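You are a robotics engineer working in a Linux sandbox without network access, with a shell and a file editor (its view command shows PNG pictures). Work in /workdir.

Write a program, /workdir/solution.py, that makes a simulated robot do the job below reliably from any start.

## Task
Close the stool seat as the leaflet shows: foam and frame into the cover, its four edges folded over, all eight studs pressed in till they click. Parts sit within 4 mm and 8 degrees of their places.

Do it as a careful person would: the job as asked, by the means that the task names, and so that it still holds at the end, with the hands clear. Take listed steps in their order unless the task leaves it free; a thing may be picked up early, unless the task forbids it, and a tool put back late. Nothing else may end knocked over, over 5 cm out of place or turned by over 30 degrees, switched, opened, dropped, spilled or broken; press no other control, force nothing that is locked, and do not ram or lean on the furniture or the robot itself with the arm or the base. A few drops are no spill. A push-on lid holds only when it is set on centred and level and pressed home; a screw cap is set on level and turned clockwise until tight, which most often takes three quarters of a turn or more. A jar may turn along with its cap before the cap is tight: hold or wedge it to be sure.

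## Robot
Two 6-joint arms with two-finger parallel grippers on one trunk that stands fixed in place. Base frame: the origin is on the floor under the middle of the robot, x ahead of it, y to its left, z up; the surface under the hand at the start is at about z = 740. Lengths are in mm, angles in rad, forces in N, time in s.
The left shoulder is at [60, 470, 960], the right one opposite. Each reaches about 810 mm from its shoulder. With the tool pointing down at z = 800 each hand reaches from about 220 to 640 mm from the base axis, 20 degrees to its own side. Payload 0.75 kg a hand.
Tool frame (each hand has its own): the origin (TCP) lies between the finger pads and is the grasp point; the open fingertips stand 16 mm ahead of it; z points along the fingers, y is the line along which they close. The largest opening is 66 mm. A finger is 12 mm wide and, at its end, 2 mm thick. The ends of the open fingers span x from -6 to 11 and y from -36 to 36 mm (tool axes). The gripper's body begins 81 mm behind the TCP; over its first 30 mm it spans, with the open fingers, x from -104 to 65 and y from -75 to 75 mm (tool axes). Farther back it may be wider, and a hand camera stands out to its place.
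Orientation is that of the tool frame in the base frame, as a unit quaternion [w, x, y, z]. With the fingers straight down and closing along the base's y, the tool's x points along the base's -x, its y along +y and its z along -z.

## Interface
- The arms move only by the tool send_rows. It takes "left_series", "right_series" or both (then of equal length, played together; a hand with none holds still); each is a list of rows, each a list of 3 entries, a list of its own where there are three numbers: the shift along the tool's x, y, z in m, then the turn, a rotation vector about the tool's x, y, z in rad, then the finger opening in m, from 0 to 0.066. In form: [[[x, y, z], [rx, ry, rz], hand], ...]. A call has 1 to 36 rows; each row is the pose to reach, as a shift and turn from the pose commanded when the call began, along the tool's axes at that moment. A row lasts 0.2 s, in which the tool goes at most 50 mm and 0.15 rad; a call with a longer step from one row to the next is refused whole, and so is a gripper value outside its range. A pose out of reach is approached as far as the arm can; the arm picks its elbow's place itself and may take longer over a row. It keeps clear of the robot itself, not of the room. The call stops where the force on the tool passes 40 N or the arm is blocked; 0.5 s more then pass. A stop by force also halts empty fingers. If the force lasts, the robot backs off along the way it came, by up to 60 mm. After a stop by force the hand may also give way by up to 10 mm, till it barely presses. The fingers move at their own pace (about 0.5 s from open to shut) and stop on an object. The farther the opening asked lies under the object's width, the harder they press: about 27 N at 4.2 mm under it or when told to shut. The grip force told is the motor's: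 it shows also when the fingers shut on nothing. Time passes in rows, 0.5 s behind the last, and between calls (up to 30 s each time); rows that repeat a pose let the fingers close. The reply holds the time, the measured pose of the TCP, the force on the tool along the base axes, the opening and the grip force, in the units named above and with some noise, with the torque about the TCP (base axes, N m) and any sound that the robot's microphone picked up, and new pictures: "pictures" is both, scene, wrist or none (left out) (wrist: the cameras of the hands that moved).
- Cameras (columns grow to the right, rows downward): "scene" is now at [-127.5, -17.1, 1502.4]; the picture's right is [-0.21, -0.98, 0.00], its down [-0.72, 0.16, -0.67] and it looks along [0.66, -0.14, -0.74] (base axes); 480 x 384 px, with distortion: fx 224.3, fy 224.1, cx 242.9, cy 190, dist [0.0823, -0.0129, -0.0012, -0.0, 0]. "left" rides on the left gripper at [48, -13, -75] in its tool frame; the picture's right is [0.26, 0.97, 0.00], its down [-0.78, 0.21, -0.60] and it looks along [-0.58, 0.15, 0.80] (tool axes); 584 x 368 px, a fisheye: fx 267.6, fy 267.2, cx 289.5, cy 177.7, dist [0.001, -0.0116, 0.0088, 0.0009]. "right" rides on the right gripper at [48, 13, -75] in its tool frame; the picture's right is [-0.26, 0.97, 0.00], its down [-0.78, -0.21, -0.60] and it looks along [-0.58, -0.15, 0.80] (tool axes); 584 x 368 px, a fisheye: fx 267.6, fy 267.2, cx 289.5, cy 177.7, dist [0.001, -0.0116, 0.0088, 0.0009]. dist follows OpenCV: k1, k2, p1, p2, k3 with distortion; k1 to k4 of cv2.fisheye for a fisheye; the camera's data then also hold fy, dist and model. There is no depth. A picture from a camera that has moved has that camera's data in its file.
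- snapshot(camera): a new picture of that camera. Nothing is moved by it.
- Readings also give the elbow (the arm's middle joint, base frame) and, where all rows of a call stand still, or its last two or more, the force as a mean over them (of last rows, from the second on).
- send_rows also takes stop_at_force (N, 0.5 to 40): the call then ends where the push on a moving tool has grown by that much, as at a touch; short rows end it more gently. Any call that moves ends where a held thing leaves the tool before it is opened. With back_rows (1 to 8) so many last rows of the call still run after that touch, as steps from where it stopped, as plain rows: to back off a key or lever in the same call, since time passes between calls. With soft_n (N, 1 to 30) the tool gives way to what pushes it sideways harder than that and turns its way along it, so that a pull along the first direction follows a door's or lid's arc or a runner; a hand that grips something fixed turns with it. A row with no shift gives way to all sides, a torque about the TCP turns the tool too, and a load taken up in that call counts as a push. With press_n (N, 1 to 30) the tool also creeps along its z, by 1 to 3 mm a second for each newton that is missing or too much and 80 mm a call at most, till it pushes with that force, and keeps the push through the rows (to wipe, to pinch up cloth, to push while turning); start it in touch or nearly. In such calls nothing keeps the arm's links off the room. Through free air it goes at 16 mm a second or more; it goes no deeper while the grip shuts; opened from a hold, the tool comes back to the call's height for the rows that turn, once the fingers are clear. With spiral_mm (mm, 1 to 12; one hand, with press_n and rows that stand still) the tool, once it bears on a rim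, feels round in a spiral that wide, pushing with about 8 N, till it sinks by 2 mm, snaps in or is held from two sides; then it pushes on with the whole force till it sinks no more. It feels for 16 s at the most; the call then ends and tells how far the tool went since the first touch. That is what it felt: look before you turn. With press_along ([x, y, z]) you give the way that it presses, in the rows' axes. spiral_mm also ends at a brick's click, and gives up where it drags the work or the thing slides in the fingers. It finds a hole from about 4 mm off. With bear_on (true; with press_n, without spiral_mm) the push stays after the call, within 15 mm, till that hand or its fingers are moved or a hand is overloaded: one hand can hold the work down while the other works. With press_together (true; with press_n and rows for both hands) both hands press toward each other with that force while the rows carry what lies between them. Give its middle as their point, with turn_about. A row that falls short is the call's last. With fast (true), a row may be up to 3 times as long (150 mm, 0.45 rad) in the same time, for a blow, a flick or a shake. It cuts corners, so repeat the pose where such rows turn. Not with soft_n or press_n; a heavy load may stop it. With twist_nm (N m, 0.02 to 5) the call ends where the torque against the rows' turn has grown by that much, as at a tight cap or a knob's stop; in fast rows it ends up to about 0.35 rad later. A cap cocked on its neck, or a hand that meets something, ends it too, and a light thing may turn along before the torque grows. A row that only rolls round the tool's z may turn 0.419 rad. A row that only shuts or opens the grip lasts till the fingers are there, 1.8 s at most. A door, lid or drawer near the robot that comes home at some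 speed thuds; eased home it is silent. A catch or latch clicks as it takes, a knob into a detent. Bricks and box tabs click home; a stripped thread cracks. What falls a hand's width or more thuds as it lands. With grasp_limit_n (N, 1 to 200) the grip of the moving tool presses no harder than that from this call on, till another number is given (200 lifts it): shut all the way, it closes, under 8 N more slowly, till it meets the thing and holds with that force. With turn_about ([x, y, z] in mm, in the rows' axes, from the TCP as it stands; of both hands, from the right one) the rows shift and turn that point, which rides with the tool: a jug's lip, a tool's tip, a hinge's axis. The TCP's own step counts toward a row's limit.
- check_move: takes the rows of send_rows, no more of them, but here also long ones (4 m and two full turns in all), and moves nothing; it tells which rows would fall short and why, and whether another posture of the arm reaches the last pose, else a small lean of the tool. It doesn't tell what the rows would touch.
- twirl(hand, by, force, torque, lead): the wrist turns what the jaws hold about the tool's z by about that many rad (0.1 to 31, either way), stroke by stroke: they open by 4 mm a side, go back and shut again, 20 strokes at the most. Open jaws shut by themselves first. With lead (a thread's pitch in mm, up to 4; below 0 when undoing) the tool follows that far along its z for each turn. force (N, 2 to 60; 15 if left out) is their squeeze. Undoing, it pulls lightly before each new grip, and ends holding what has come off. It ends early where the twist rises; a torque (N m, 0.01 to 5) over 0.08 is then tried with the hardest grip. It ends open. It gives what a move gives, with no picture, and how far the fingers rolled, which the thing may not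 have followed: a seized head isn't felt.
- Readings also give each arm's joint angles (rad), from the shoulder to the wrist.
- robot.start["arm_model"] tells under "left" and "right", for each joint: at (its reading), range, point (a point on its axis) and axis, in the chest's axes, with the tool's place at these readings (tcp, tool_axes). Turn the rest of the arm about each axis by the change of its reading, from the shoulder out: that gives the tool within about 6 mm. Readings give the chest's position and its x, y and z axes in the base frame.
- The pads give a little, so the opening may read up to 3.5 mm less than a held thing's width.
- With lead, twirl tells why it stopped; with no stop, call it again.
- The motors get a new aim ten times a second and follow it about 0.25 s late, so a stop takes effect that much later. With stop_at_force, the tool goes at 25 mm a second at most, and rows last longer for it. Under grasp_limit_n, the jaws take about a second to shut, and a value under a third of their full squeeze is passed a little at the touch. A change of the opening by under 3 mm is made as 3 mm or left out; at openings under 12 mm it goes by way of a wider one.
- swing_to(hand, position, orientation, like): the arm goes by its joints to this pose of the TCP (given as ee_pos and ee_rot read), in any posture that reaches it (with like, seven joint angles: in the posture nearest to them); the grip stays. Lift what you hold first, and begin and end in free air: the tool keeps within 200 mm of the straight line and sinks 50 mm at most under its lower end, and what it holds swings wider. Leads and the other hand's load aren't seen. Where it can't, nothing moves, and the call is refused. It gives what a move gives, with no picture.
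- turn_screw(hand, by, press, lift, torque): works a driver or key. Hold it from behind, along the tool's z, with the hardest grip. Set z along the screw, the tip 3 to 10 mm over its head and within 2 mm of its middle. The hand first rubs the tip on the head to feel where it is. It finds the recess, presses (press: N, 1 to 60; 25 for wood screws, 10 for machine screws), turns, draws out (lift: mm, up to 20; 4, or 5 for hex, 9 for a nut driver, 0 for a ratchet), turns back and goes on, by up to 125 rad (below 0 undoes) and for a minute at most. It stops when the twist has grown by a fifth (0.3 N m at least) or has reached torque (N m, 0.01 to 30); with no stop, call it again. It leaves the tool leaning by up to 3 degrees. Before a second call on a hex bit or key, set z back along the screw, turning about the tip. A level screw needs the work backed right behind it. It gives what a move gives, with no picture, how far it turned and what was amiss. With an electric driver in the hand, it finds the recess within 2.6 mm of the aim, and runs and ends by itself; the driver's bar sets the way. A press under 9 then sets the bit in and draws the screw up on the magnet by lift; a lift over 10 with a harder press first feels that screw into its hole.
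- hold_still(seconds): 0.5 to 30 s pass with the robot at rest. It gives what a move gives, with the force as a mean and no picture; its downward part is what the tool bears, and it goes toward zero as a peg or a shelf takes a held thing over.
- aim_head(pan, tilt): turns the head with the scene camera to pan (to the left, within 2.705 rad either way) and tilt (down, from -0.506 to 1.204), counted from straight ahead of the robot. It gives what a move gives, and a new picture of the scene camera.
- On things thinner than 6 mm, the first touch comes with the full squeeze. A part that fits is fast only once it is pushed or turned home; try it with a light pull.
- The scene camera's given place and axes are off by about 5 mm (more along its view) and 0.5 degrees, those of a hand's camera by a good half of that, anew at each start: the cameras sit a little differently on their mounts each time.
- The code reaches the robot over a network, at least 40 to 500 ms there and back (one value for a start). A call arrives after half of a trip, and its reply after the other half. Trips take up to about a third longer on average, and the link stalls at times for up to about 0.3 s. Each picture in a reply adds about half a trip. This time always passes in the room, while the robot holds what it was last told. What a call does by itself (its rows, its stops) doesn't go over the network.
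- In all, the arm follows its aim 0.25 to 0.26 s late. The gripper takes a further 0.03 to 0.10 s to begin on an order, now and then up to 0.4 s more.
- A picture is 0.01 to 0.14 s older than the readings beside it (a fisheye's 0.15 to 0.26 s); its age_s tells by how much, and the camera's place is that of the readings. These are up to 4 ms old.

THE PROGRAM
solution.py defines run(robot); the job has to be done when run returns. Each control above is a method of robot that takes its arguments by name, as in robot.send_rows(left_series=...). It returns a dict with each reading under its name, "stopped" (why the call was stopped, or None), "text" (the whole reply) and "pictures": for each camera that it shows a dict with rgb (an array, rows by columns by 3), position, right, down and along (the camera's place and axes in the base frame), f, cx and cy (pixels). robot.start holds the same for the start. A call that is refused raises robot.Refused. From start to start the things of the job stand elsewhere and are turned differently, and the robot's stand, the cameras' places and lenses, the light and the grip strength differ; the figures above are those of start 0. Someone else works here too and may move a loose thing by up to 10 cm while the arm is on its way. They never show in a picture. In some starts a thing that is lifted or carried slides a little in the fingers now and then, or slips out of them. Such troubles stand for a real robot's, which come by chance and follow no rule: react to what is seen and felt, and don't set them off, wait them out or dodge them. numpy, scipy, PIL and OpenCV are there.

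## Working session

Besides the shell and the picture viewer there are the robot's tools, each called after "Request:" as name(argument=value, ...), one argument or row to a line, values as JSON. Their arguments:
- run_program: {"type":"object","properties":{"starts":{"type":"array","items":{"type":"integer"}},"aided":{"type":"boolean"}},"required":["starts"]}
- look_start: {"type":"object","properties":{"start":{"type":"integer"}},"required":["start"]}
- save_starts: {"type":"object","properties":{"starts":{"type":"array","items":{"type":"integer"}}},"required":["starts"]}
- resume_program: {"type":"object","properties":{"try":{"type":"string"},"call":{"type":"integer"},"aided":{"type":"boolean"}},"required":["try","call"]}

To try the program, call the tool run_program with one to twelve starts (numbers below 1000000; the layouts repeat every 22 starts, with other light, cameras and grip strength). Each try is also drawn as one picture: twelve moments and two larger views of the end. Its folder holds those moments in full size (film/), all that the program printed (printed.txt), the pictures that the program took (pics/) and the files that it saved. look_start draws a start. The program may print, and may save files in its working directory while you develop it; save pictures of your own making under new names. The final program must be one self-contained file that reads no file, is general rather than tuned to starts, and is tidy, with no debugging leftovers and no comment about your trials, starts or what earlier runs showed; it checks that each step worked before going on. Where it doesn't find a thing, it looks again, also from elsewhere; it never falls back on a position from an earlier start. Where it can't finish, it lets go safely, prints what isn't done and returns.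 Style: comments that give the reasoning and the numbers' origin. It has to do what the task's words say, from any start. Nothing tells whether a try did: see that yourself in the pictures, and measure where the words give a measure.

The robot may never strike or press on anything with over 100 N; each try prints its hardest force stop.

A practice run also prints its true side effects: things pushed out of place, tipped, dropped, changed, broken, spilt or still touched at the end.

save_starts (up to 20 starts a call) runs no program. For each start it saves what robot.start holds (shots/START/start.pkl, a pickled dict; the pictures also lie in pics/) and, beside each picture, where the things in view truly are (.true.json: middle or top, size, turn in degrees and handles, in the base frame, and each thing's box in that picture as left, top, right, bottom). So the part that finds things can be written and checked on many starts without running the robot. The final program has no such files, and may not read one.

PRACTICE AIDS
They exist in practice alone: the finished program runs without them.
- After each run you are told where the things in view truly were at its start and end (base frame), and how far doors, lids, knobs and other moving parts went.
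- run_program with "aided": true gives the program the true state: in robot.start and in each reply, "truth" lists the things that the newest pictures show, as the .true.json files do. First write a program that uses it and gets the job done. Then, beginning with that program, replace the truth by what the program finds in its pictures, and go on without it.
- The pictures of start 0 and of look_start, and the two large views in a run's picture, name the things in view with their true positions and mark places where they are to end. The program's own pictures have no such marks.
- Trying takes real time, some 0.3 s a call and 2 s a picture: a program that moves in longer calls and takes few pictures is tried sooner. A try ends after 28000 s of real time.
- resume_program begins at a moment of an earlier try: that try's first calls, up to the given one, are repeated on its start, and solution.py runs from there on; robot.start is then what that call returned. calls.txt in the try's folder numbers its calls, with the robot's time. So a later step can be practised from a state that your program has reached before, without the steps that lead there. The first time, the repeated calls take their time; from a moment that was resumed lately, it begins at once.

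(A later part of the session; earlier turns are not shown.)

```bash
cd /workdir; ls; ls runs | tail -20; wc -l src/*.py; cat dev/tr.sh
```

```text
dev
pics
runs
shots
solution.py
src
start0
view
065_start59
065_start60
065_start61
065_start62
065_start63
065_start66
065_start67
066_start67
067_start68
067_start69
067_start70
067_start71
067_start72
067_start73
067_start74
067_start75
067_start76
067_start77
067_start78
067_start79
   242 src/10_geometry.py
   152 src/20_edges.py
    79 src/25_shapes.py
    98 src/27_studs.py
   119 src/30_map.py
    91 src/40_room.py
   210 src/50_arm.py
   538 src/60_cell.py
   370 src/70_parts.py
   436 src/80_setting.py
    87 src/90_job.py
  2422 total
#!/bin/bash
# short view of a trace: tr.sh RUN FROM TO [width]
cat $(ls -d /workdir/runs/$1* | head -1)/trace.txt | awk -v a=${2:-0} -v b=${3:-9999} '$1>=a && $1<=b' | grep -v "checkpoint\|sight -> block\|fit ->\|grip -> .* 66 \|grip -> .* 36 \|known; $" | cut -c1-${4:-170}
```

```bash
cd /workdir; cat src/10_geometry.py src/20_edges.py src/25_shapes.py
```

```text
"""Closes a stool seat: foam and frame into the cover, four edges over, eight studs in.

The arms are soft and their readings are off by degrees, so the program first
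calibrates each arm and camera against the parts on the table, and then fits the
parts' outlines to a hand camera's picture before every grip and every placing.
A step is checked by sight, by the fingers' gap or by a stud's snap. One that has
not worked raises Trouble, and is tried again after a new look round.

Lengths are in mm, angles in rad and forces in N; poses are in the base frame.
"""
import itertools

import cv2
import numpy as np
from scipy.ndimage import gaussian_filter1d
from scipy.spatial.distance import cdist
from scipy.spatial.transform import Rotation

DEG = np.pi / 180
TABLE = 740.0
UP = np.array([0.0, 0.0, 1.0])


class Trouble(Exception):
    """A step did not work; the message says what is wrong."""


# ---------------------------------------------------------------- geometry

def rot_y(a):
    c, s = np.cos(a), np.sin(a)
    return np.array([[c, 0, s], [0, 1, 0], [-s, 0, c]])


def rot_z(a):
    c, s = np.cos(a), np.sin(a)
    return np.array([[c, -s, 0], [s, c, 0], [0, 0, 1]])


def rot(vector):
    return cv2.Rodrigues(np.asarray(vector, float))[0]


def rot_vector(R):
    return Rotation.from_matrix(R).as_rotvec()


def unit(v):
    return v / (np.linalg.norm(v, axis=-1, keepdims=True) + 1e-12)


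def wrap(a, period=2 * np.pi):
    return (a + period / 2) % period - period / 2


def heading(a):
    return np.array([np.cos(a), np.sin(a), 0.0])


def bearing(v):
    return np.arctan2(v[1], v[0])


def off_ray(points, eye, target):
    way = unit(target - eye)
    return np.linalg.norm(points - eye - np.maximum((points - eye) @ way, 0)[..., None] * way, axis=-1)


def grid(*axes):
    return np.stack(np.meshgrid(*axes, indexing="ij"), -1).reshape(-1, len(axes))


def tool_axes(azimuth, lean=0.0):
    """Tool closing level and across the azimuth, its tips leant that way.

    With a positive lean the hand camera is on the low side of the hand."""
    return rot_z(azimuth) @ rot_y(np.pi - lean)


class Pose:
    """Axes R and origin p. pose(points) and pose * other carry into the outer frame."""

    def __init__(self, R=np.eye(3), p=(0, 0, 0)):
        self.R, self.p = R, np.array(p, float)

    def __call__(self, points):
        return np.asarray(points, float) @ self.R.T + self.p

    def __mul__(self, other):
        return Pose(self.R @ other.R, self(other.p))

    def __invert__(self):
        return Pose(self.R.T, -self.p @ self.R)

    def __add__(self, shift):
        return Pose(self.R, self.p + shift)

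    def back(self, distance):
        return self + -distance * self.R[:, 2]

    def toward(self, other, share):
        turn = rot(rot_vector(other.R @ self.R.T) * share)
        return Pose(turn @ self.R, self.p + (other.p - self.p) * share)

    def apart(self, other, lever):
        """The distance to another pose; a turn counts as the shift at a lever's end."""
        return np.linalg.norm(np.r_[other.p - self.p, lever * rot_vector(other.R @ self.R.T)])

    @property
    def yaw(self):
        return bearing(self.R[:, 0])

    @property
    def tilt(self):
        return np.arccos(np.clip(self.R[2, 2], -1, 1))


def level(x, y, yaw, z=TABLE):
    return Pose(rot_z(yaw), (x, y, z))


def pinned(R, point, place):
    """The pose with axes R that has a point of its own at a place."""
    return Pose(R, place - R @ point)


# The arm, as robot.start["arm_model"] and the readings give it: base yaw,
# shoulder, elbow and a roll-pitch-roll wrist. The left arm's yaw and rolls
# count the other way round.
SIDE = {"right": 1, "left": -1}
UPPER_ARM, UPPER_BEND = np.hypot(300, 59.55), np.arctan2(59.55, 300)
FOREARM, HAND = 300.0, 199.7


def shoulder(hand):
    return np.array([60.0, -470.0 * SIDE[hand], 960.0])


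def links(hand, q):
    """Elbow, wrist, TCP, tool axes and the six joint axes."""
    s = SIDE[hand]
    base = rot_z(s * q[0])
    elbow = shoulder(hand) + base @ rot_y(q[1] + UPPER_BEND)[:, 2] * UPPER_ARM
    forearm = base @ rot_y(q[1] + q[2])
    wrist = elbow + forearm[:, 2] * FOREARM
    rolled = forearm @ rot_z(s * q[3])
    R = rolled @ rot_y(q[4]) @ rot_z(s * q[5])
    axes = np.array([s * UP, base[:, 1], base[:, 1], s * forearm[:, 2],
                     rolled[:, 1], s * R[:, 2]])
    return elbow, wrist, wrist + R[:, 2] * HAND, R, axes


def forward(hand, q):
    p, R = links(hand, q)[2:4]
    return Pose(R, p)


def jacobian(hand, q):
    """Shift of the TCP (mm) and turn (rad) for each joint, 6 x 6."""
    elbow, wrist, p, _, axes = links(hand, q)
    pivots = np.array([shoulder(hand)] * 2 + [elbow] + [wrist] * 3)
    return np.vstack([np.cross(axes, p - pivots).T, axes.T])


def inverse(hand, tool):
    """Joint angles with the elbow up and the wrist bent down, or None."""
    s = SIDE[hand]
    w = tool.p - tool.R[:, 2] * HAND - shoulder(hand)
    d = np.linalg.norm(w)
    if not 100 < d < UPPER_ARM + FOREARM - 0.5:
        return None
    yaw, slope = np.arctan2(w[1], w[0]), np.arccos(w[2] / d)
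    upper = slope - np.arccos((UPPER_ARM**2 + d * d - FOREARM**2) / (2 * UPPER_ARM * d))
    fore = slope + np.arccos((FOREARM**2 + d * d - UPPER_ARM**2) / (2 * FOREARM * d))
    M = (rot_z(yaw) @ rot_y(fore)).T @ tool.R
    return np.array([s * yaw, upper - UPPER_BEND, fore - upper + UPPER_BEND,
                     s * np.arctan2(M[1, 2], M[0, 2]), np.arccos(np.clip(M[2, 2], -1, 1)),
                     s * np.arctan2(M[2, 1], -M[2, 0])])


def read_joints(reply, hand):
    """The joint readings (0.09 degree steps), refined by the finer TCP reading."""
    q = np.delete(np.array(reply[hand + "_joint angles"], float), 2)
    J = jacobian(hand, q)[:3]
    miss = np.array(reply[hand + "_ee_pos"]) - forward(hand, q).p
    return q + J.T @ np.linalg.solve(J @ J.T + 1e4 * np.eye(3), miss)


def sample(image, uv, how=cv2.INTER_LINEAR):
    """The grey image at pixel positions uv (..., 2); 0 outside it."""
    count = uv.size // 2
    rows = np.zeros((count // 256 + 1, 256, 2), np.float32)     # remap takes no long lists
    rows.reshape(-1, 2)[:count] = uv.reshape(-1, 2)
    return cv2.remap(image, rows, None, how).ravel()[:count].reshape(uv.shape[:-1])


class Picture:
    """A picture with its lens and its camera's pose."""

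    def __init__(self, name, data):
        self.name = name
        self.rgb = np.asarray(data["rgb"], np.float32)
        # Brightness plus tint (the table's purple, the webbing's green): the grey studs
        # are dark in this, while their shadows keep the colour of what they fall on.
        red, green, blue = np.moveaxis(cv2.GaussianBlur(self.rgb, (0, 0), 0.7), 2, 0)
        tint = np.minimum(np.abs((red + blue) / 2 - green) / (green + 30), 0.15)
        self.vivid = 0.5 * (self.rgb.max(2) + np.ptp(self.rgb, axis=2)) + 650 * tint
        self.fisheye = data["model"] == "fisheye"
        self.f = np.array([data["f"], data["fy"]])
        self.c = np.array([data["cx"], data["cy"]])
        self.k = np.array(data["dist"], float)
        u, _, v = np.linalg.svd(np.array([data["right"], data["down"], data["along"]]).T)
        self.camera = self.told = Pose(u @ v, data["position"])
        self.q = self.gap = None                            # of the hand that took it
        self.free = np.ones(self.rgb.shape[:2], np.uint8)   # 0 where the robot hides the room

    def pixels(self, X):
        """Pixels of points given in the camera's axes."""
        k = self.k
        if self.fisheye:
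            r = np.hypot(X[..., 0], X[..., 1]) + 1e-9
            t = np.minimum(np.arctan2(r, X[..., 2]), 1.5)
            scale = t * np.polyval([k[3], k[2], k[1], k[0], 1], t * t) / r
            return X[..., :2] * scale[..., None] * self.f + self.c
        xy = X[..., :2] / np.maximum(X[..., 2:], 1.0)
        x, y = xy[..., 0], xy[..., 1]
        r2 = np.minimum(x * x + y * y, 4.0)
        m = 1 + r2 * (k[0] + r2 * (k[1] + r2 * k[4]))
        return np.stack([x * m + 2 * k[2] * x * y + k[3] * (r2 + 2 * x * x),
                         y * m + k[2] * (r2 + 2 * y * y) + 2 * k[3] * x * y], -1) * self.f + self.c

    def project(self, X):
        return self.pixels((~self.camera)(X))

    def scale(self, X):
        """Pixels for a millimetre at these points."""
        return self.f[0] / np.linalg.norm(X - self.camera.p, axis=-1)

    def shows(self, X):
        return sample(self.free, self.project(X), cv2.INTER_NEAREST) > 0


# ---------------------------------------------------------------- fitting outlines to pictures

class Outline:
    """Points on the edges of a thing: place, tangent, the way to the darker side, the
    normal of the face that has to be seen for the edge to count, and a part's number."""

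    def __init__(self, points, tangents, darker, normals, part=-1):
        self.points, self.tangents, self.darker, self.normals = self.vectors = [
            np.broadcast_to(np.asarray(a, float), np.shape(points))
            for a in (points, tangents, darker, normals)]
        self.part = np.broadcast_to(part, len(points))

    def moved(self, pose):
        return Outline(pose(self.points), *(a @ pose.R.T for a in self.vectors[1:]), self.part)

    def only(self, keep):
        return Outline(*(a[keep] for a in self.vectors), self.part[keep])


def joined(outlines, part=None):
    outlines = list(outlines)
    return Outline(*(np.vstack(a) for a in zip(*(o.vectors for o in outlines))),
                   np.concatenate([o.part for o in outlines]) if part is None else part)


def quarter(k):
    return Pose(rot_z(k * np.pi / 2))


def line(a, b, darker, normal=UP, step=6.0, inset=3.0):
    a, b = np.array(a, float), np.array(b, float)
    length = np.linalg.norm(b - a)
    s = np.linspace(inset, length - inset, max(2, int(length / step)))
    return Outline(a + s[:, None] * unit(b - a), unit(b - a), darker, normal)


def rectangle(half, z, darker, inset, normal=UP):
    """darker is +1 for outside and -1 for inside; the normal is that of the side at +x."""
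    return joined(line([half[k % 2], -half[1 - k % 2], z], [half[k % 2], half[1 - k % 2], z],
                       [darker, 0, 0], normal, inset=inset).moved(quarter(k)) for k in range(4))


def hole(centre, radius, count, normal=UP):
    out = np.array([heading(a) for a in np.arange(count) * 2 * np.pi / count])
    return Outline(out * radius + centre, np.cross(UP, out), -out, normal)


def find_edges(pic, grey, outline, reach, free):
    """Looks across each point of an outline (camera axes) for the step to darker.

    Gives which points are in view, which have a step, its pixel and the way across."""
    X = outline.points
    uv = pic.pixels(X)
    along = unit(pic.pixels(X + 0.5 * outline.tangents) - uv)
    across = np.stack([-along[:, 1], along[:, 0]], 1)
    across *= np.sign(((pic.pixels(X + 0.5 * outline.darker) - uv) * across).sum(1))[:, None]
    s = np.arange(-reach - 2, reach + 2.01, 0.5)
    grid = uv[:, None] + s[:, None] * across[:, None]
    profile = sum(sample(grey, grid + k * along[:, None]) for k in (-1, 0, 1)) / 3
    open_view = sample(free, grid, cv2.INTER_NEAREST) > 0
    fall = -2 * gaussian_filter1d(profile, 1.6, axis=1, order=1) * open_view
    fall[:, :3] = fall[:, -3:] = 0
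    n = np.arange(len(X))
    i = (fall * np.exp(-0.5 * (s / reach) ** 2)).argmax(1)
    for _ in range(3):                      # from the weighted peak to the true one
        i = np.clip(i, 1, len(s) - 2)
        i = i + (fall[n, i + 1] > fall[n, i]) - 1 * (fall[n, i - 1] > fall[n, i])
    i = np.clip(i, 1, len(s) - 2)
    a, b, c = fall[n, i - 1], fall[n, i], fall[n, i + 1]
    offset = s[i] + 0.25 * (a - c) / np.minimum(a - 2 * b + c, -1e-6)
    seen = open_view[:, len(s) // 2] & ((unit(X) * outline.normals).sum(1) < -0.12)
    # The grain gives slopes of 1 to 2 grey levels a pixel; real edges give over 10.
    found = seen & (b > 5) & (a > 0) & (c > 0) & (np.abs(offset) <= reach)
    return seen, found, uv + across * offset[:, None], across


class Fit:
    """Fits the pose of an outline to a picture's edges, within shrinking reaches (px).

    It may be off the expected pose by so many mm along and degrees about its own axes.
    A warp (points, part, *values) may also change its shape, by values of the sizes in `play`.
    One more number takes up the glare, by which bright faces look up to 0.5 px too large.
    The good points are those that end `near` (px) an edge."""

    def __init__(self, pic, grey, outline, expected, reaches, mm, degrees,
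                 free=None, start=None, warp=None, play=(), near=0.8):
        free = pic.free if free is None else free
        origin = ~pic.camera * expected
        spread = np.r_[np.broadcast_to(mm, 3), np.broadcast_to(degrees, 3) * DEG, 0.3, play]

        def pose(x):
            return origin * Pose(rot(x[3:6]), x[:3])

        def points(x):
            return pose(x)(warp(outline.points, outline.part, *x[7:]) if warp else outline.points)

        def misses(x):
            return (((pic.pixels(points(x)) - uv) * across).sum(1) + x[6])[found]

        x = np.zeros(len(spread)) if start is None else start
        for reach in reaches:
            now = Outline(points(x), *outline.moved(pose(x)).vectors[1:])
            seen, found, uv, across = find_edges(pic, grey, now, reach, free)
            scatter = max(0.25, reach / 6)
            for _ in range(3):
                r = misses(x)
                J = np.array([misses(x + 1e-3 * e) - r for e in np.diag(spread)]).T / 1e-3
                w = 1 / (scatter**2 + r * r)                # Cauchy weights
                x = x - spread * np.linalg.solve(J.T * w @ J + np.eye(len(x)), J.T @ (w * r) + x / spread)
        self.x, self.surprise = x, ((x / spread) ** 2).sum()
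        self.relative, self.pose = pose(x), pic.camera * pose(x)
        self.points, self.part, self.uv, self.across = points(x), outline.part, uv, across
        self.seen, self.good = seen, found.copy()
        self.good[found] = np.abs(misses(x)) < near
        self.count = int(self.good.sum())
        self.share = self.count / max(seen.sum(), 1)


def search(pic, grey, outline, around, span, turns, cell, best):
    """The likeliest poses of an outline within span (x, y) of a pose, in that pose's plane.

    The picture is laid out as top views, one for each height in the outline, and
    the fall in brightness across the outline is summed for every place and turn."""
    pad = int(np.abs(outline.points[:, :2]).max() * 1.42 / cell) + 2
    nx, ny = (2 * int(s / cell) + 1 for s in span)
    xs, ys = (cell * (np.arange(n + 2 * pad) - pad - n // 2) for n in (nx, ny))
    grey = cv2.GaussianBlur(grey, (0, 0), 1.5 if pic.fisheye else 0.5)
    levels = np.round(outline.points[:, 2] / 5) * 5
    falls = {}
    for z in np.unique(levels):
        uv = pic.project(around(grid(xs, ys, [z]))).reshape(len(xs), len(ys), 2)
        free = cv2.erode(sample(pic.free, uv, cv2.INTER_NEAREST), np.ones((3, 3), np.uint8))
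        fall = -np.array(np.gradient(sample(grey, uv)))
        fall *= free / (np.hypot(*fall) + 12)       # all clear edges count alike
        falls[z] = [cv2.GaussianBlur(f, (0, 0), 0.9) for f in fall]
    scores = np.zeros((len(turns), nx, ny), np.float32)
    for score, turn in zip(scores, turns):
        turned = outline.moved(Pose(rot_z(turn)))
        cells = np.round(turned.points[:, :2] / cell).astype(int) + pad
        ways = unit(turned.darker[:, :2]).astype(np.float32)
        for (i, j), way, z in zip(cells[::2], ways[::2], levels[::2]):
            for k in (0, 1):
                score += way[k] * falls[z][k][i:i + nx, j:j + ny]
    poses = []
    for _ in range(best):
        k, i, j = np.unravel_index(scores.argmax(), scores.shape)
        poses.append(around * level(xs[i + pad], ys[j + pad], turns[k], 0))
        scores[np.abs(wrap(turns - turns[k], np.pi)) < 7 * DEG,
               max(i - 3, 0):i + 4, max(j - 3, 0):j + 4] = -1e9
    return poses


# ---------------------------------------------------------------- the parts
# All sizes are measured in the hand cameras' pictures. A part's own x runs along
# its longer side, and its origin lies under its middle.

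RIM = 49.0                      # height of the cover's wall, where the edges hinge
HINGE = (141.0, 126.0)          # of the short (0, 2) and the long edges (1, 3)
OPEN = 134 * DEG                # an edge as it lies at first
SEATS = {"foam": 4.0, "frame": 44.0}    # the heights at which they lie in the cover
FRAME_TOP, SEAT_TOP = 64.0, 68.0        # the frame's upper face, and a folded edge's
WINDOW = (81.0, 71.0)           # half the frame's opening; the webbing is at its bottom
SIZES = {"foam": (135, 120, 40), "frame": (136, 121, 20), "block": (90, 20, 24)}
HOLES = np.array([(x * a, y * b, 0.0) for x, y in ((70, 102), (117, 58)) for b in (1, -1) for a in (1, -1)])
EDGE_HOLES = (4, 6), (0, 1), (5, 7), (2, 3)
OUT = np.array([1.0, 0.0, 0.0])
INSIDE = 4                      # the part number of what is not outline; the edges have 0 to 3

FOAM = joined([rectangle(SIZES["foam"], 40, 1, 14), joined([hole([x, 0, 40], 23, 32) for x in (37, -37)], INSIDE)])
FRAME_MIDDLE = joined([rectangle(WINDOW, 20, -1, 8)] + [hole(c + 20 * UP, 3.4, 8) for c in HOLES], INSIDE)
FRAME = joined([rectangle(SIZES["frame"], 20, 1, 10), FRAME_MIDDLE])
EYELET, EYELET_HOLE = (hole([0, 0, 0], radius, 40) for radius in (7.25, 4.7))
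BLOCK = rectangle(SIZES["block"], 24, 1, 3)
# The leaflet is an A3 board that leans back by 30 degrees; its origin is under its front edge.
LEAFLET = joined([line([2, -210, 4], [2, 210, 4], -OUT, step=12),
                  line([150, -210, 261], [150, 210, 261], OUT, step=12),
                  line([2, 210, 4], [150, 210, 261], [0, 1, 0], step=14),
                  line([2, -210, 4], [150, -210, 261], [0, -1, 0], step=14)])
OUTLINES = {"foam": FOAM, "frame": FRAME, "block": BLOCK, "leaflet": LEAFLET}
# Weights of red, green and blue: wood is red against the table, but less blue than the cover.
COLOURS = {"cover": (0.33, 0, 0.67), "block": (1.2, 0, -0.8), "eyelet": (-1, 0, 2)}


def frame_shifted(points, part, x, y, turn):
    return np.where((part == INSIDE)[:, None], level(x, y, turn, 0)(points), points)


def squashed(points, part, share):
    return points * [1 - share, 1, 1]


def edge_outline(k, folded):
    """Cover edge k: it rises 14 mm from the hinge, then runs 41.5 mm inward."""
    half, spacing = ((84.7, 58), (99.8, 70))[k % 2]
    if folded:      # its upper face with the eyelets' dark rings, and its fold against the table
        z = SEAT_TOP - RIM
        parts = [line([-39, -half, z], [-39, half, z], -OUT, step=8),
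                 line([-1, -half - 22, z - 0.7], [-1, half + 22, z - 0.7], OUT, -OUT, step=10)]
        parts += [hole([-24, s * spacing, z + 0.2], 7.25, 16) for s in (1, -1)]
    else:           # its lower face with the mitres and the eyelets' holes
        parts = [line([-41.5, -half, 13.9], [-41.5, half, 13.9], -OUT, -UP)]
        for s in (1, -1):
            parts += [line([-41.5, s * half, 13.9], [-15.5, s * (half + 26), 13.9], [-1, s, 0], -UP, 4),
                      hole([-26.4, s * spacing, 13.9], 4.9, 10, -UP)]
    return joined(parts, k).moved(quarter(k) * Pose(rot_y(0 if folded else OPEN), [HINGE[k % 2], 0, RIM]))


def finger_outline(gap):
    """The three edges by which the hand camera sees each fingertip, in tool axes."""
    parts = []
    for s in (1, -1):
        far, near, outer = ([x, s * (gap / 2 + y), 16] for x, y in ((-1.7, 0), (7.8, 0), (7.8, 2.3)))
        parts += [line(far, np.add(far, [-10.7, s * 2.9, -30]), [0, s, 0], -UP, 2.6, 4.5),
                  line(far, near, [0, s, -0.2], -UP, 1.5, 1.5),
                  line(outer, np.add(outer, [5.2, s * 10.5, -25]), [-1, 0, -0.5], -UP, 2.2, 4)]
    return joined(parts)


def finger_hulls(gap):
    """Corners of each finger's blade and of its root, in tool axes."""
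    blade = [(x, y, 16) for x in (-1.7, 7.8) for y in (0, 2.3)]
    heel = [(x, y, -44) for x in (-23.2, 20.3) for y in (5.9, 27.4)]
    root = [(x, y, z) for x in (-24, 26) for y in (6, 44) for z in (-42, -74)]
    return [(np.array(hull, float) + [0, gap / 2, 0]) * [1, s, 1]
            for hull in (blade + heel, root) for s in (1, -1)]


TIP = np.array([3.0, 0.0, 16.0])        # midway between the fingertips' ends, in tool axes
PINCH = np.array([3.0, 0.0, 12.0])      # where they take a stud's head
```

```bash
cd /workdir; cat src/27_studs.py src/30_map.py src/40_room.py src/50_arm.py
```

```text
# ---------------------------------------------------------------- seeing studs
# A stud's origin is the middle of its head, and its pin points along its -z.

def turned_shape(profile):
    return np.array([r * heading(a) + z * UP for r, z in profile for a in np.arange(36) * 10 * DEG])


STUD_HEAD = turned_shape([(8.5, 7), (10, 4.4), (10, -5.2)])
STUD_PIN = turned_shape([(3.1, -5.2), (2.9, -18.7), (1.6, -21)])
STUD_BALLS = np.array([(0, 0, 0.5, 10.5), (0, 0, -12, 3.5), (0, 0, -18, 3.5)])
PIN_TIP = np.array([0.0, 0.0, -21.0])
SUNK = SEAT_TOP + 6.0           # the origin's height in the cover, with the head on the eyelet
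# How a stud can rest (tilt, its origin's height): on its pin, on pin and rim, on its side, on its head.
RESTS = ((0, 21.0), (62, 11.3), (90, 10.0), (180, 7.0))
LEANING = ((0, 17.0), (42, 12.0))       # with its pin in an eyelet, but not in the frame
ON_BLOCK = ((0, 5.2),)                  # with its head on a block, and its pin in a hole or over the edge
BLUR = 0.6                              # how far grain and shade shift the edge of a stud on the table
RING = np.array([heading(a)[:2] for a in np.arange(12) * 30 * DEG])


def silhouette(pic, stud):
    """The outline of a stud, in its own axes, as the picture's camera sees it."""
    shapes = STUD_HEAD, STUD_PIN
    pixels = [pic.project(stud(shape)).astype(np.float32) for shape in shapes]
    rings = [cv2.convexHull(uv, returnPoints=False)[:, 0] for uv in pixels]
    parts = []
    for k, (shape, uv, ring) in enumerate(zip(shapes, pixels, rings)):
        closed = np.r_[ring, ring[0]]
        along = np.r_[0, np.cumsum(np.linalg.norm(np.diff(uv[closed], axis=0), axis=1))]
        s = np.linspace(0, along[-1], (40, 24)[k], endpoint=False)
        points, ahead, behind = (np.array([np.interp(s + d, along, c, period=along[-1])
                                           for c in shape[closed].T]).T for d in (0, 0.7, -0.7))
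        part = Outline(points, unit(ahead - behind), unit(shape.mean(0) - points),
                       unit((~stud)(pic.camera.p)), k)
        other = pixels[1 - k][rings[1 - k]]         # where head and pin overlap there is no edge
        parts.append(part.only(np.array([cv2.pointPolygonTest(other, (float(u), float(v)), True) < -1.5
                                         for u, v in pic.project(stud(points))])))
    return joined(parts)


def fit_stud(pic, stud, mm, degrees, reach=4.0, pin=True, near=0.0):
    """Fits a stud whose outline is within reach (mm) of the expected one.

    A stud in full view scores about 45; shadows and corners stay under 20."""
    px = pic.scale(stud.p)
    around = np.median(sample(pic.vivid, pic.project(stud.p) + 15 * px * RING))
    grey = pic.vivid * np.clip(150 / (around + 1), 1, 4)        # dim places count alike
    fit = None
    for reaches in (np.maximum(np.array([1, 0.7, 0.4, 0]) * reach * px, 2), (2, 2)):
        outline = silhouette(pic, fit.pose if fit else stud)    # it changes with the pose
        fit = Fit(pic, grey, outline.only(pin | (outline.part == 0)), stud, reaches, mm, degrees,
                  start=fit.x if fit else None, near=max(0.8, near * px))
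    fit.score = fit.count - 0.5 * (fit.seen.sum() - fit.count) - fit.surprise
    return fit


def dark_spots(pic, points):
    """Those points at which the picture has a dark disc of a head's size, best first.

    Each comes with the share of its rim that steps up to a brighter surround."""
    uv, rim = pic.project(points)[:, None], 10 * pic.scale(points)[:, None, None] * RING
    light = np.log(cv2.GaussianBlur(pic.vivid, (0, 0), 0.7) + 3)
    inside = sample(light, uv + 0.75 * rim)
    step = sample(light, uv + 1.35 * rim) - np.maximum(inside, np.sort(inside, 1)[:, -3:-2])
    shares = (np.tanh(step / 0.3) * sample(pic.free, uv + 1.35 * rim, cv2.INTER_NEAREST)).mean(1)
    points, shares = points[shares > 0.4], shares[shares > 0.4]
    while len(shares):
        best = shares.argmax()
        yield points[best], shares[best]
        others = np.linalg.norm(points - points[best], axis=1) > 13
        points, shares = points[others], shares[others]


def along_ray(pic, stud, spot):
    """The stud, moved at its height to where the camera sees the spot."""
    ray = spot - pic.camera.p
    return Pose(stud.R, pic.camera.p + ray * (stud.p[2] - pic.camera.p[2]) / ray[2])


def make_out_stud(pic, spot, floor, rests):
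    """The best fit of a stud to a dark spot, among the ways in which it can rest."""
    def pin_shade(stud):
        uv, px = pic.project(stud(np.outer([0, -13, -16, -19], UP))), pic.scale(stud.p)
        aside = 6 * px * unit(uv[-1] - uv[0])[::-1] * [-1, 1]
        left, middle, right = (sample(pic.vivid, uv + k * aside) for k in (-1, 0, 1))
        return (np.minimum(left, right) - middle)[np.linalg.norm(uv - uv[0], axis=1) > 11.5 * px].sum()

    fits = []
    for tilt, height in rests:
        # Where no pin shows, the first turn wins: the pin points away behind the head.
        turns = bearing(pic.camera.p - spot) + np.arange(24 if 0 < tilt < 180 else 1) * 15 * DEG
        stud = max((along_ray(pic, Pose(rot_z(turn) @ rot_y(tilt * DEG), (floor + height) * UP), spot)
                    for turn in turns), key=pin_shade)
        fits.append(fit_stud(pic, stud, 4, [12 if len(turns) > 1 else 3, 3, 0.01], pin=height > 6, near=BLUR))
        fits[-1].score -= 5 * (tilt == 62)      # it barely balances so
    return max(fits, key=lambda fit: fit.score)


# ---------------------------------------------------------------- self-calibration

# The readings are off by a steady angle in each joint (most in the wrist), by a
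# little sag under the hand's weight, and by the camera's seat on the hand. These
# are the sizes to expect: 6 offsets, 4 sags (rad per m of lever), 3 + 3 for the seat.
ARM_SPREAD = np.r_[np.array([2, 1, 1, 3, 2, 3]) * DEG, np.array([0.5, 0.5, 4, 2]) * DEG,
                   [4.0] * 3, [0.4 * DEG] * 3]
SCENE_SPREAD = np.r_[[6.0] * 3, [0.5 * DEG] * 3]
THING_SPREAD = np.array([40.0, 40.0, 0.3])
SLACK = np.r_[[0.4] * 3, [0.1 * DEG] * 3]       # what this model leaves unexplained


def joint_error(hand, q, values):
    error = values[:6].copy()
    error[1:5] -= values[6:10] * jacobian(hand, q)[2, 1:5] / 1000
    return error


class Sighting:
    """Where a camera saw a thing on the table, or its own fingers (key None), and how surely."""

    def __init__(self, pic, fit, key):
        self.name, self.told, self.q = pic.name, pic.told, pic.q
        self.keys = (pic.name,) if key is None else (pic.name, key)
        self.relative, self.at, self.trust = fit.relative, None, 1.0
        X, across = fit.points[fit.good], fit.across[fit.good]
        uv = pic.pixels(X)
        slope = np.array([((pic.pixels(X + 0.01 * e) - uv) * across).sum(1) / 0.01
                          for e in np.eye(3)]).T
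        J = np.c_[slope, np.cross(X, slope), np.ones(len(X))]
        miss = ((uv - fit.uv[fit.good]) * across).sum(1)
        # Neighbouring edge points err together, so each counts as 0.5 px only.
        doubt = np.linalg.inv(J.T @ J / 0.25 + np.diag(np.r_[[50.0] * 3, [0.3] * 3, 0.3] ** -2))
        self.best = -(doubt @ J.T @ miss / 0.25)[:6]
        self.weight = np.linalg.inv(np.linalg.cholesky(doubt[:6, :6] + np.diag(SLACK**2)))

    def misses(self, chart, values):
        if len(self.keys) == 1:
            expected = ~chart.seat(self.name, values)
        else:
            expected = ~chart.camera(self.name, self.told, self.q, values[:-3]) * level(*values[-3:])
        miss = expected * ~self.relative
        return self.weight @ (np.r_[miss.p, rot_vector(miss.R)] - self.best)


class Map:
    """Estimates the arms' errors, the cameras' seats and the things' poses together.

    Each sighting ties a camera to a thing; all are solved by least squares."""

    def __init__(self, start):
        self.values, self.priors, self.seats, self.sightings = {}, {}, {}, []
        self.add("scene", np.zeros(6), SCENE_SPREAD)
        for hand in SIDE:
            self.add(hand, np.zeros(16), ARM_SPREAD)
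            camera = Picture(hand, start["pictures"][hand]).told
            self.seats[hand] = ~forward(hand, read_joints(start, hand)) * camera

    def add(self, key, values, spread):
        self.values[key] = np.array(values, float)
        self.priors[key] = np.array(values, float), np.array(spread, float)

    def true_joints(self, hand, q):
        return q + joint_error(hand, q, self.values[hand])

    def read_joints(self, hand, q):
        return q - joint_error(hand, q - self.values[hand][:6], self.values[hand])

    def seat(self, hand, values=None):
        """The camera's pose in tool axes."""
        values = self.values[hand] if values is None else values
        return Pose(rot(values[13:16]) @ self.seats[hand].R, self.seats[hand].p + values[10:13])

    def camera(self, name, told, q, values):
        if name == "scene":
            return Pose(rot(values[3:]) @ told.R, told.p + values[:3])
        return forward(name, q + joint_error(name, q, values)) * self.seat(name, values)

    def correct(self, pic):
        pic.camera = self.camera(pic.name, pic.told, pic.q, self.values[pic.name])
        return pic

    def note(self, pic, fit, key=None):
        if key is not None and key not in self.values:
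            self.add(key, [*fit.pose.p[:2], fit.pose.yaw], THING_SPREAD)
        self.sightings.append(Sighting(pic, fit, key))
        self.solve()
        self.correct(pic)

    def forget_since(self, count):
        del self.sightings[count:]
        self.solve()

    def solve(self):
        keys = list(self.values)
        ends = np.cumsum([len(self.values[k]) for k in keys])
        where = {k: np.arange(e - len(self.values[k]), e) for k, e in zip(keys, ends)}
        prior, spread = (np.concatenate([self.priors[k][i] for k in keys]) for i in (0, 1))
        x = np.concatenate([self.values[k] for k in keys])
        for _ in range(6):
            H, g = np.diag(spread ** -2.0), (x - prior) / spread**2
            for s in self.sightings:
                i = np.concatenate([where[k] for k in s.keys])
                if s.at is None or np.abs((x[i] - s.at) / spread[i]).max() > 0.15:
                    s.at, s.r = x[i], s.misses(self, x[i])
                    steps = spread[i] * 1e-4
                    s.J = np.array([s.misses(self, x[i] + e) - s.r
                                    for e in np.diag(steps)]).T / steps
                    r = s.r
                else:                                   # a sighting far off counts less
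                    r = s.r + s.J @ (x[i] - s.at)
                    s.trust = 1 / (1 + r @ r / 40)
                H[np.ix_(i, i)] += s.trust * s.J.T @ s.J
                g[i] += s.trust * s.J.T @ r
            x = x - np.linalg.solve(H, g)
        for k in keys:
            self.values[k] = x[where[k]]


# ---------------------------------------------------------------- keeping clear

JOINT_LOW = np.array([-3.05, -1.815, 0.035, -3.05, 0.0, -3.05])
JOINT_HIGH = np.array([3.05, 1.222, 3.107, 3.05, 2.2, 3.05])
# Kept in hand at the joints' ends: the readings' error, a straight elbow, a straight wrist.
JOINT_SPARE_LOW = np.array([0.1, 0.1, 0.42, 0.1, 0.2, 0.1])
JOINT_SPARE_HIGH = np.array([0.1, 0.04, 0.2, 0.1, 0.08, 0.1])
JOINT_REACH = np.array([600, 600, 450, 200, 200, 100])      # mm that the hand moves for a rad


def within_range(q):
    return (q is not None and (q > JOINT_LOW + JOINT_SPARE_LOW).all()
            and (q < JOINT_HIGH - JOINT_SPARE_HIGH).all())


def awkward(q):
    """Near a straight elbow or wrist, small moves of the hand need large ones of the joints."""
    return 4 * max(1.1 - q[2], 0) ** 2 + 8 * max(0.8 - q[4], 0) ** 2 + 0.1 * (q[3] ** 2 + q[5] ** 2)


def hand_balls(hand, gap):
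    """The gripper as balls (x, y, z, radius) in tool axes; the first 20 are the fingers."""
    finger = np.array([(0, 1.2, 14.5, 1.6), (6.2, 1.2, 14.5, 1.6), (-2, 3.5, 7, 3), (7, 3.5, 7, 3),
                       (-5, 6.5, -4, 5), (7.5, 6.5, -4, 5), (-8, 10.5, -20, 7.5), (8, 10.5, -20, 7.5),
                       (-12, 16, -40, 12), (10, 16, -40, 12)]) + [0, gap / 2, 0, 0]
    roots = np.array([(x, gap / 2 + 22, -62, 18) for x in (-8, 8)])
    rail = [(x, y, -94, 18) for x in (-14, 14) for y in (-60, -30, 0, 30, 60)]
    body = [(51, 13 * SIDE[hand], -85, 19), (-80, 0, -112, 31), (-45, 0, -112, 31),
            (0, 0, -130, 37), (0, 0, -165, 37), (0, 0, -HAND, 42)]
    mirror = [1, -1, 1, 1]
    return np.vstack([finger, finger * mirror, roots, roots * mirror, rail, body])


def moved_balls(balls, pose):
    return np.c_[pose(balls[:, :3]), balls[:, 3]]


def arm_balls(hand, q, tool_balls):
    elbow, wrist, p, R, _ = links(hand, q)
    forearm = wrist + np.outer(np.linspace(0.17, 1, 6), elbow - wrist)
    return np.vstack([moved_balls(tool_balls, Pose(R, p)), np.c_[forearm, np.full(6, 45)]])


def slab_balls(size):
    """Balls that fill a part of a half length, half width and height."""
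    x, y, r = size[0], size[1], size[2] / 2
    return grid(np.linspace(r - x, x - r, 9), np.linspace(r - y, y - r, 8), [r], [r])


def box(pose, low, high):
    """A box (middle, half sizes, axes) between two corners in the axes of a pose."""
    low, high = np.array(low, float), np.array(high, float)
    return pose((low + high) / 2), (high - low) / 2, pose.R


class Obstacles:
    def __init__(self, boxes, balls):
        self.middles, self.halves, self.axes = (np.array(part) for part in zip(*boxes))
        self.balls = np.vstack([np.zeros((1, 4))] + balls)

    def local(self, points):
        return (points[None] - self.middles[:, None]) @ self.axes

    def gaps(self, balls):
        """From each of these balls to the nearest obstacle; negative where they overlap."""
        beyond = np.abs(self.local(balls[:, :3])) - self.halves[:, None]
        to_boxes = np.linalg.norm(np.maximum(beyond, 0), axis=2) + np.minimum(beyond.max(2), 0)
        to_balls = cdist(balls[:, :3], self.balls[:, :3]) - self.balls[:, 3]
        return np.minimum(to_boxes.min(0), to_balls.min(1)) - balls[:, 3]

    def hide(self, eye, points):
        """Which of the points an eye cannot see."""
        start = self.local(eye[None])
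        way = self.local(points) - start + 1e-9
        low, high = ((s * self.halves[:, None] - start) / way for s in (-1, 1))
        enter, leave = np.minimum(low, high).max(2), np.maximum(low, high).min(2)
        hidden = (np.maximum(enter, 0) < np.minimum(leave, 1)).any(0)
        ways, to_balls = points - eye, self.balls[:, :3] - eye
        along = np.clip(ways @ to_balls.T / (ways**2).sum(1)[:, None], 0, 1)
        apart = np.linalg.norm(along[..., None] * ways[:, None] - to_balls, axis=2)
        return hidden | (apart < self.balls[:, 3]).any(1)


FLOOR = level(0, 0, 0)
TABLE_TOP = box(FLOOR, (-500, -1500, -300), (1500, 1500, 0))
# The robot's own base plate, the post of its head and the feet of its arms.
PLATE = 183.0
TRUNK = [box(FLOOR, (-400, -640, 0), (PLATE, 640, 97)), box(FLOOR, (-260, -70, 0), (-60, 70, 560))]
TRUNK += [box(level(60, -470 * s, 0), (-110, -85, 0), (75, 85, 270)) for s in (1, -1)]


# ---------------------------------------------------------------- moving an arm

# N m per rad, from the force read against how far a command lay beyond the table.
STIFFNESS = np.array([220.0, 220.0, 220.0, 60.0, 60.0, 60.0])


def friction_lag(hand, q, way):
    """By how much each joint rests off its command after moving that way (+1, -1).

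    Measured in free air. The shoulder's friction grows with the lever of the hand's weight."""
    _, wrist, _, R, _ = links(hand, q)
    lever = np.hypot(*(wrist + 90 * R[:, 2] - shoulder(hand))[:2]) / 1000
    falling = np.array([0.17, 0.2 + 4.7 * lever, 0.65, 0.2, 0.4, 0.2])
    rising = np.array([-0.17, 0.25, -0.05, -0.2, -0.1, -0.2])
    return (rising + falling + way * (rising - falling)) / 2 * DEG


class Arm:
    """Moves one arm in true coordinates, making up for its errors and its friction."""

    def __init__(self, robot, hand, chart):
        self.robot, self.hand, self.map = robot, hand, chart
        self.gap = 66.0
        self.holds = None                       # the name of its load
        self.gripped = self.held = None         # the load's pose in tool axes, at first and now
        self.trials = 0                         # how often this load has been started on its way
        self.snaps = self.pops = 0              # studs heard to go in, and to come out again
        self.take(robot.start)
        self.aim = self.read.copy()             # the joints as last commanded
        self.way = np.zeros(6)                  # how each joint last moved
        self.sag = np.zeros(6)                  # lag beyond the friction's, as under a load

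    def take(self, reply):
        self.reply = reply
        self.read = read_joints(reply, self.hand)
        self.width = reply[self.hand + "_finger_gap"]
        self.force = np.array(reply[self.hand + "_force"], float)
        heard = str(reply.get("heard"))
        self.snaps += heard.count("snap")
        self.pops += heard.count("pop")

    @property
    def q(self):
        return self.map.true_joints(self.hand, self.read)

    @property
    def pose(self):
        return forward(self.hand, self.q)

    def balls(self, loaded=True):
        """The hand and its load, in tool axes."""
        balls = hand_balls(self.hand, max(self.gap, self.width))
        if self.holds and loaded:
            load = STUD_BALLS if self.holds == "stud" else slab_balls(SIZES[self.holds])
            balls = np.vstack([balls, moved_balls(load, self.held)])
        return balls

    def joints(self, tool):
        q = inverse(self.hand, tool)
        if q is None:
            raise Trouble("a place is out of the %s arm's reach" % self.hand)
        return q

    def send(self, aims, **options):
        """Plays commanded joint angles as rows."""
        steps = []
        for a, b in zip([self.aim] + aims, aims):       # a row may go 50 mm and 0.15 rad
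            size = forward(self.hand, a).apart(forward(self.hand, b), 333) / 45
            steps += list(np.linspace(a, b, int(size) + 2)[1:])
        for first in range(0, len(steps), 36):
            part, origin = steps[first:first + 36], ~forward(self.hand, self.aim)
            rows = [[(step.p / 1000).tolist(), rot_vector(step.R).tolist(), self.gap / 1000]
                    for step in (origin * forward(self.hand, a) for a in part)]
            self.take(self.robot.send_rows(**{self.hand + "_series": rows}, **options))
            self.aim = self.read.copy() if self.reply["stopped"] else part[-1].copy()
            if self.holds and self.width < 8:           # all that is carried is over 14 mm wide
                lost, self.holds = self.holds, None
                raise Trouble("the %s has slipped out of the fingers" % lost)
            if self.reply["stopped"]:
                raise Trouble("the %s arm was stopped: %s" % (self.hand, self.reply["stopped"]))

    def resync(self):
        """Rows count from the last command, which is known for sure only after a swing."""
        tool = forward(self.hand, self.aim)
        x, y, z, w = Rotation.from_matrix(tool.R).as_quat()
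        self.take(self.robot.swing_to(hand=self.hand, position=tool.p.tolist(), orientation=[w, x, y, z],
                                      like=np.insert(self.aim, 2, 0).tolist()))
        self.sag[:] = 0

    def grip(self, gap):
        """Sets the fingers, letting go of any load, and tells where they stop."""
        self.holds = None
        if gap != self.gap:
            self.gap = float(gap)
            self.send([self.aim] * 3)
        return self.width

    def carry(self, name, pose):
        self.holds, self.trials = name, 0
        self.gripped = self.held = ~self.pose * pose

    def follow(self, path, pace=28.0, free=True):
        """Leads the joints along a path of true angles, at `pace` mm a row.

        A joint stays put while its command lies within its friction band, so each
        command stands at that end of the band towards which the joint is to move.
        What lag is left in free air is made up for in the next move."""
        goals = np.array([self.read] + [self.map.read_joints(self.hand, q) for q in path])
        moves = np.array([jacobian(self.hand, (a + b) / 2) @ (b - a) for a, b in zip(goals, goals[1:])])
        lengths = np.maximum(np.linalg.norm(moves[:, :3], axis=1), 330 * np.linalg.norm(moves[:, 3:], axis=1))
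        along = np.r_[0, np.cumsum(lengths + 1e-6)]
        count = int(along[-1] / pace) + 1
        speeds = np.r_[0.35, 0.7, np.ones(count - 1), 0.7, 0.35] if along[-1] > 12 else np.ones(count)
        before, aim, aims = self.read, self.aim, []
        for s in np.cumsum(speeds) / speeds.sum() * along[-1]:
            goal = np.array([np.interp(s, along, g) for g in goals.T])
            moving = np.abs(goal - before) > 0.03 * DEG
            self.way = np.where(moving, np.sign(goal - before), self.way)
            before = np.where(moving, goal, before)
            aim = np.where(moving, goal - friction_lag(self.hand, goal, self.way) - self.sag, aim)
            aims.append(aim)
        moved = np.abs(aim - self.aim) > 1e-9
        self.send(aims + [aim] * int(along[-1] < 60))      # a row more lets it come to rest
        if free:
            lag = self.read - self.aim - friction_lag(self.hand, self.read, self.way)
            self.sag += moved * (0.3 if along[-1] > 100 else 0.7) * (lag - self.sag)

    def go(self, *tools, pace=15.0, free=True):
        """Moves the tool in straight lines from pose to pose."""
        path = []
        for a, b in zip((self.pose,) + tools, tools):
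            path += [self.joints(a.toward(b, s)) for s in np.linspace(0, 1, int(a.apart(b, 170) / 10) + 2)[1:]]
        self.follow(path, pace, free)

    def settle(self, tool, within=1.2, point=TIP, degrees=2.0):
        """Corrects in free air until a point of the tool is that near its place, and its axes too."""
        for _ in range(2):
            if np.linalg.norm(rot_vector(tool.R @ self.pose.R.T)) > degrees * DEG:
                self.follow([self.joints(tool)], 6)
        for _ in range(8):
            miss = tool(point) - self.pose(point)
            if np.linalg.norm(miss) < within:
                break
            self.creep(point, self.pose(point) + miss * min(0.8, 4 / np.linalg.norm(miss)))

    def reach(self, tool, pace=12.0, **options):
        self.go(tool, pace=pace)
        self.settle(tool, **options)

    def creep(self, point, place):
        """A small step of a point of the tool, by the three big joints alone.

        The wrist's joints answer small steps with jumps of half a degree. A joint that
        turns back crosses only so much of its friction band as cannot make it overshoot."""
        now, J = self.pose, jacobian(self.hand, self.q)
        J = J[:3] + np.cross(J[3:].T, now.R @ point).T
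        step = np.r_[np.linalg.solve(J[:, :3], place - now(point)), 0, 0, 0]
        step *= np.abs(step) > 0.03 * DEG
        before, self.way = self.way, np.where(step != 0, np.sign(step), self.way)
        band = friction_lag(self.hand, self.read, before) - friction_lag(self.hand, self.read, self.way)
        self.send(list(np.linspace(self.aim, self.aim + step + band * [0.5, 0.9, 0.5, 0, 0, 0], 3)[1:]))

    def heave(self, height):
        """Raises a load by the shoulder alone, about 1 N a step.

        The elbow of a stretched arm would only wind up against its friction."""
        goal = self.pose.p[2] + height
        for _ in range(12):
            if self.pose.p[2] < goal:
                way = jacobian(self.hand, self.q)[:3, 1]
                self.creep(np.zeros(3), self.pose.p + 2.5 * way / way[2])

    def nudge(self, shift):
        """Shifts the command itself, which in contact changes the push."""
        self.send(list(np.linspace(self.aim, self.joints(forward(self.hand, self.aim) + shift), 3)[1:]))

    def drive(self, tool, pace):
        """Goes to a pose against a load, adding to the command what the joints give."""
        way = unit(tool.p - self.pose.p)
        self.go(tool, pace=pace, free=False)
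        for _ in range(5):
            short = (tool(TIP) - self.pose(TIP)) @ way
            if short < 1.5 or self.force @ way < -30:
                break
            self.nudge(min(short + 1, 8) * way)

    def push(self, force):
        """Adds a force (N) at the fingertips, by winding each joint up as far as that takes."""
        J = jacobian(self.hand, self.q)
        step = (J[:3].T + np.cross(J[3:].T, self.pose.R @ TIP)) @ force / 1000 / STIFFNESS
        self.send([self.aim + step / 2, self.aim + step])

    def look(self, margin=4):
        """A picture from the hand at rest, with the fingers masked."""
        self.send([self.aim] * 2, pictures="wrist")
        pic = Picture(self.hand, self.reply["pictures"][self.hand])
        pic.q, pic.gap = self.read, self.width
        return self.mask(self.map.correct(pic), margin)

    def mask(self, pic, margin):
        pic.free = np.zeros_like(pic.free)
        cv2.circle(pic.free, tuple(int(c) for c in pic.c), 272, 1, -1)      # the fisheye's disc
        for hull in finger_hulls(pic.gap):
            edges = np.concatenate([np.linspace(a, b, 5) for a, b in itertools.combinations(hull, 2)])
            uv = pic.pixels((~self.map.seat(self.hand))(edges))
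            cv2.fillConvexPoly(pic.free, cv2.convexHull(np.round(uv).astype(np.int32)), 0)
        pic.free = cv2.erode(pic.free, cv2.getStructuringElement(cv2.MORPH_ELLIPSE, (2 * margin + 1,) * 2))
        return pic
```

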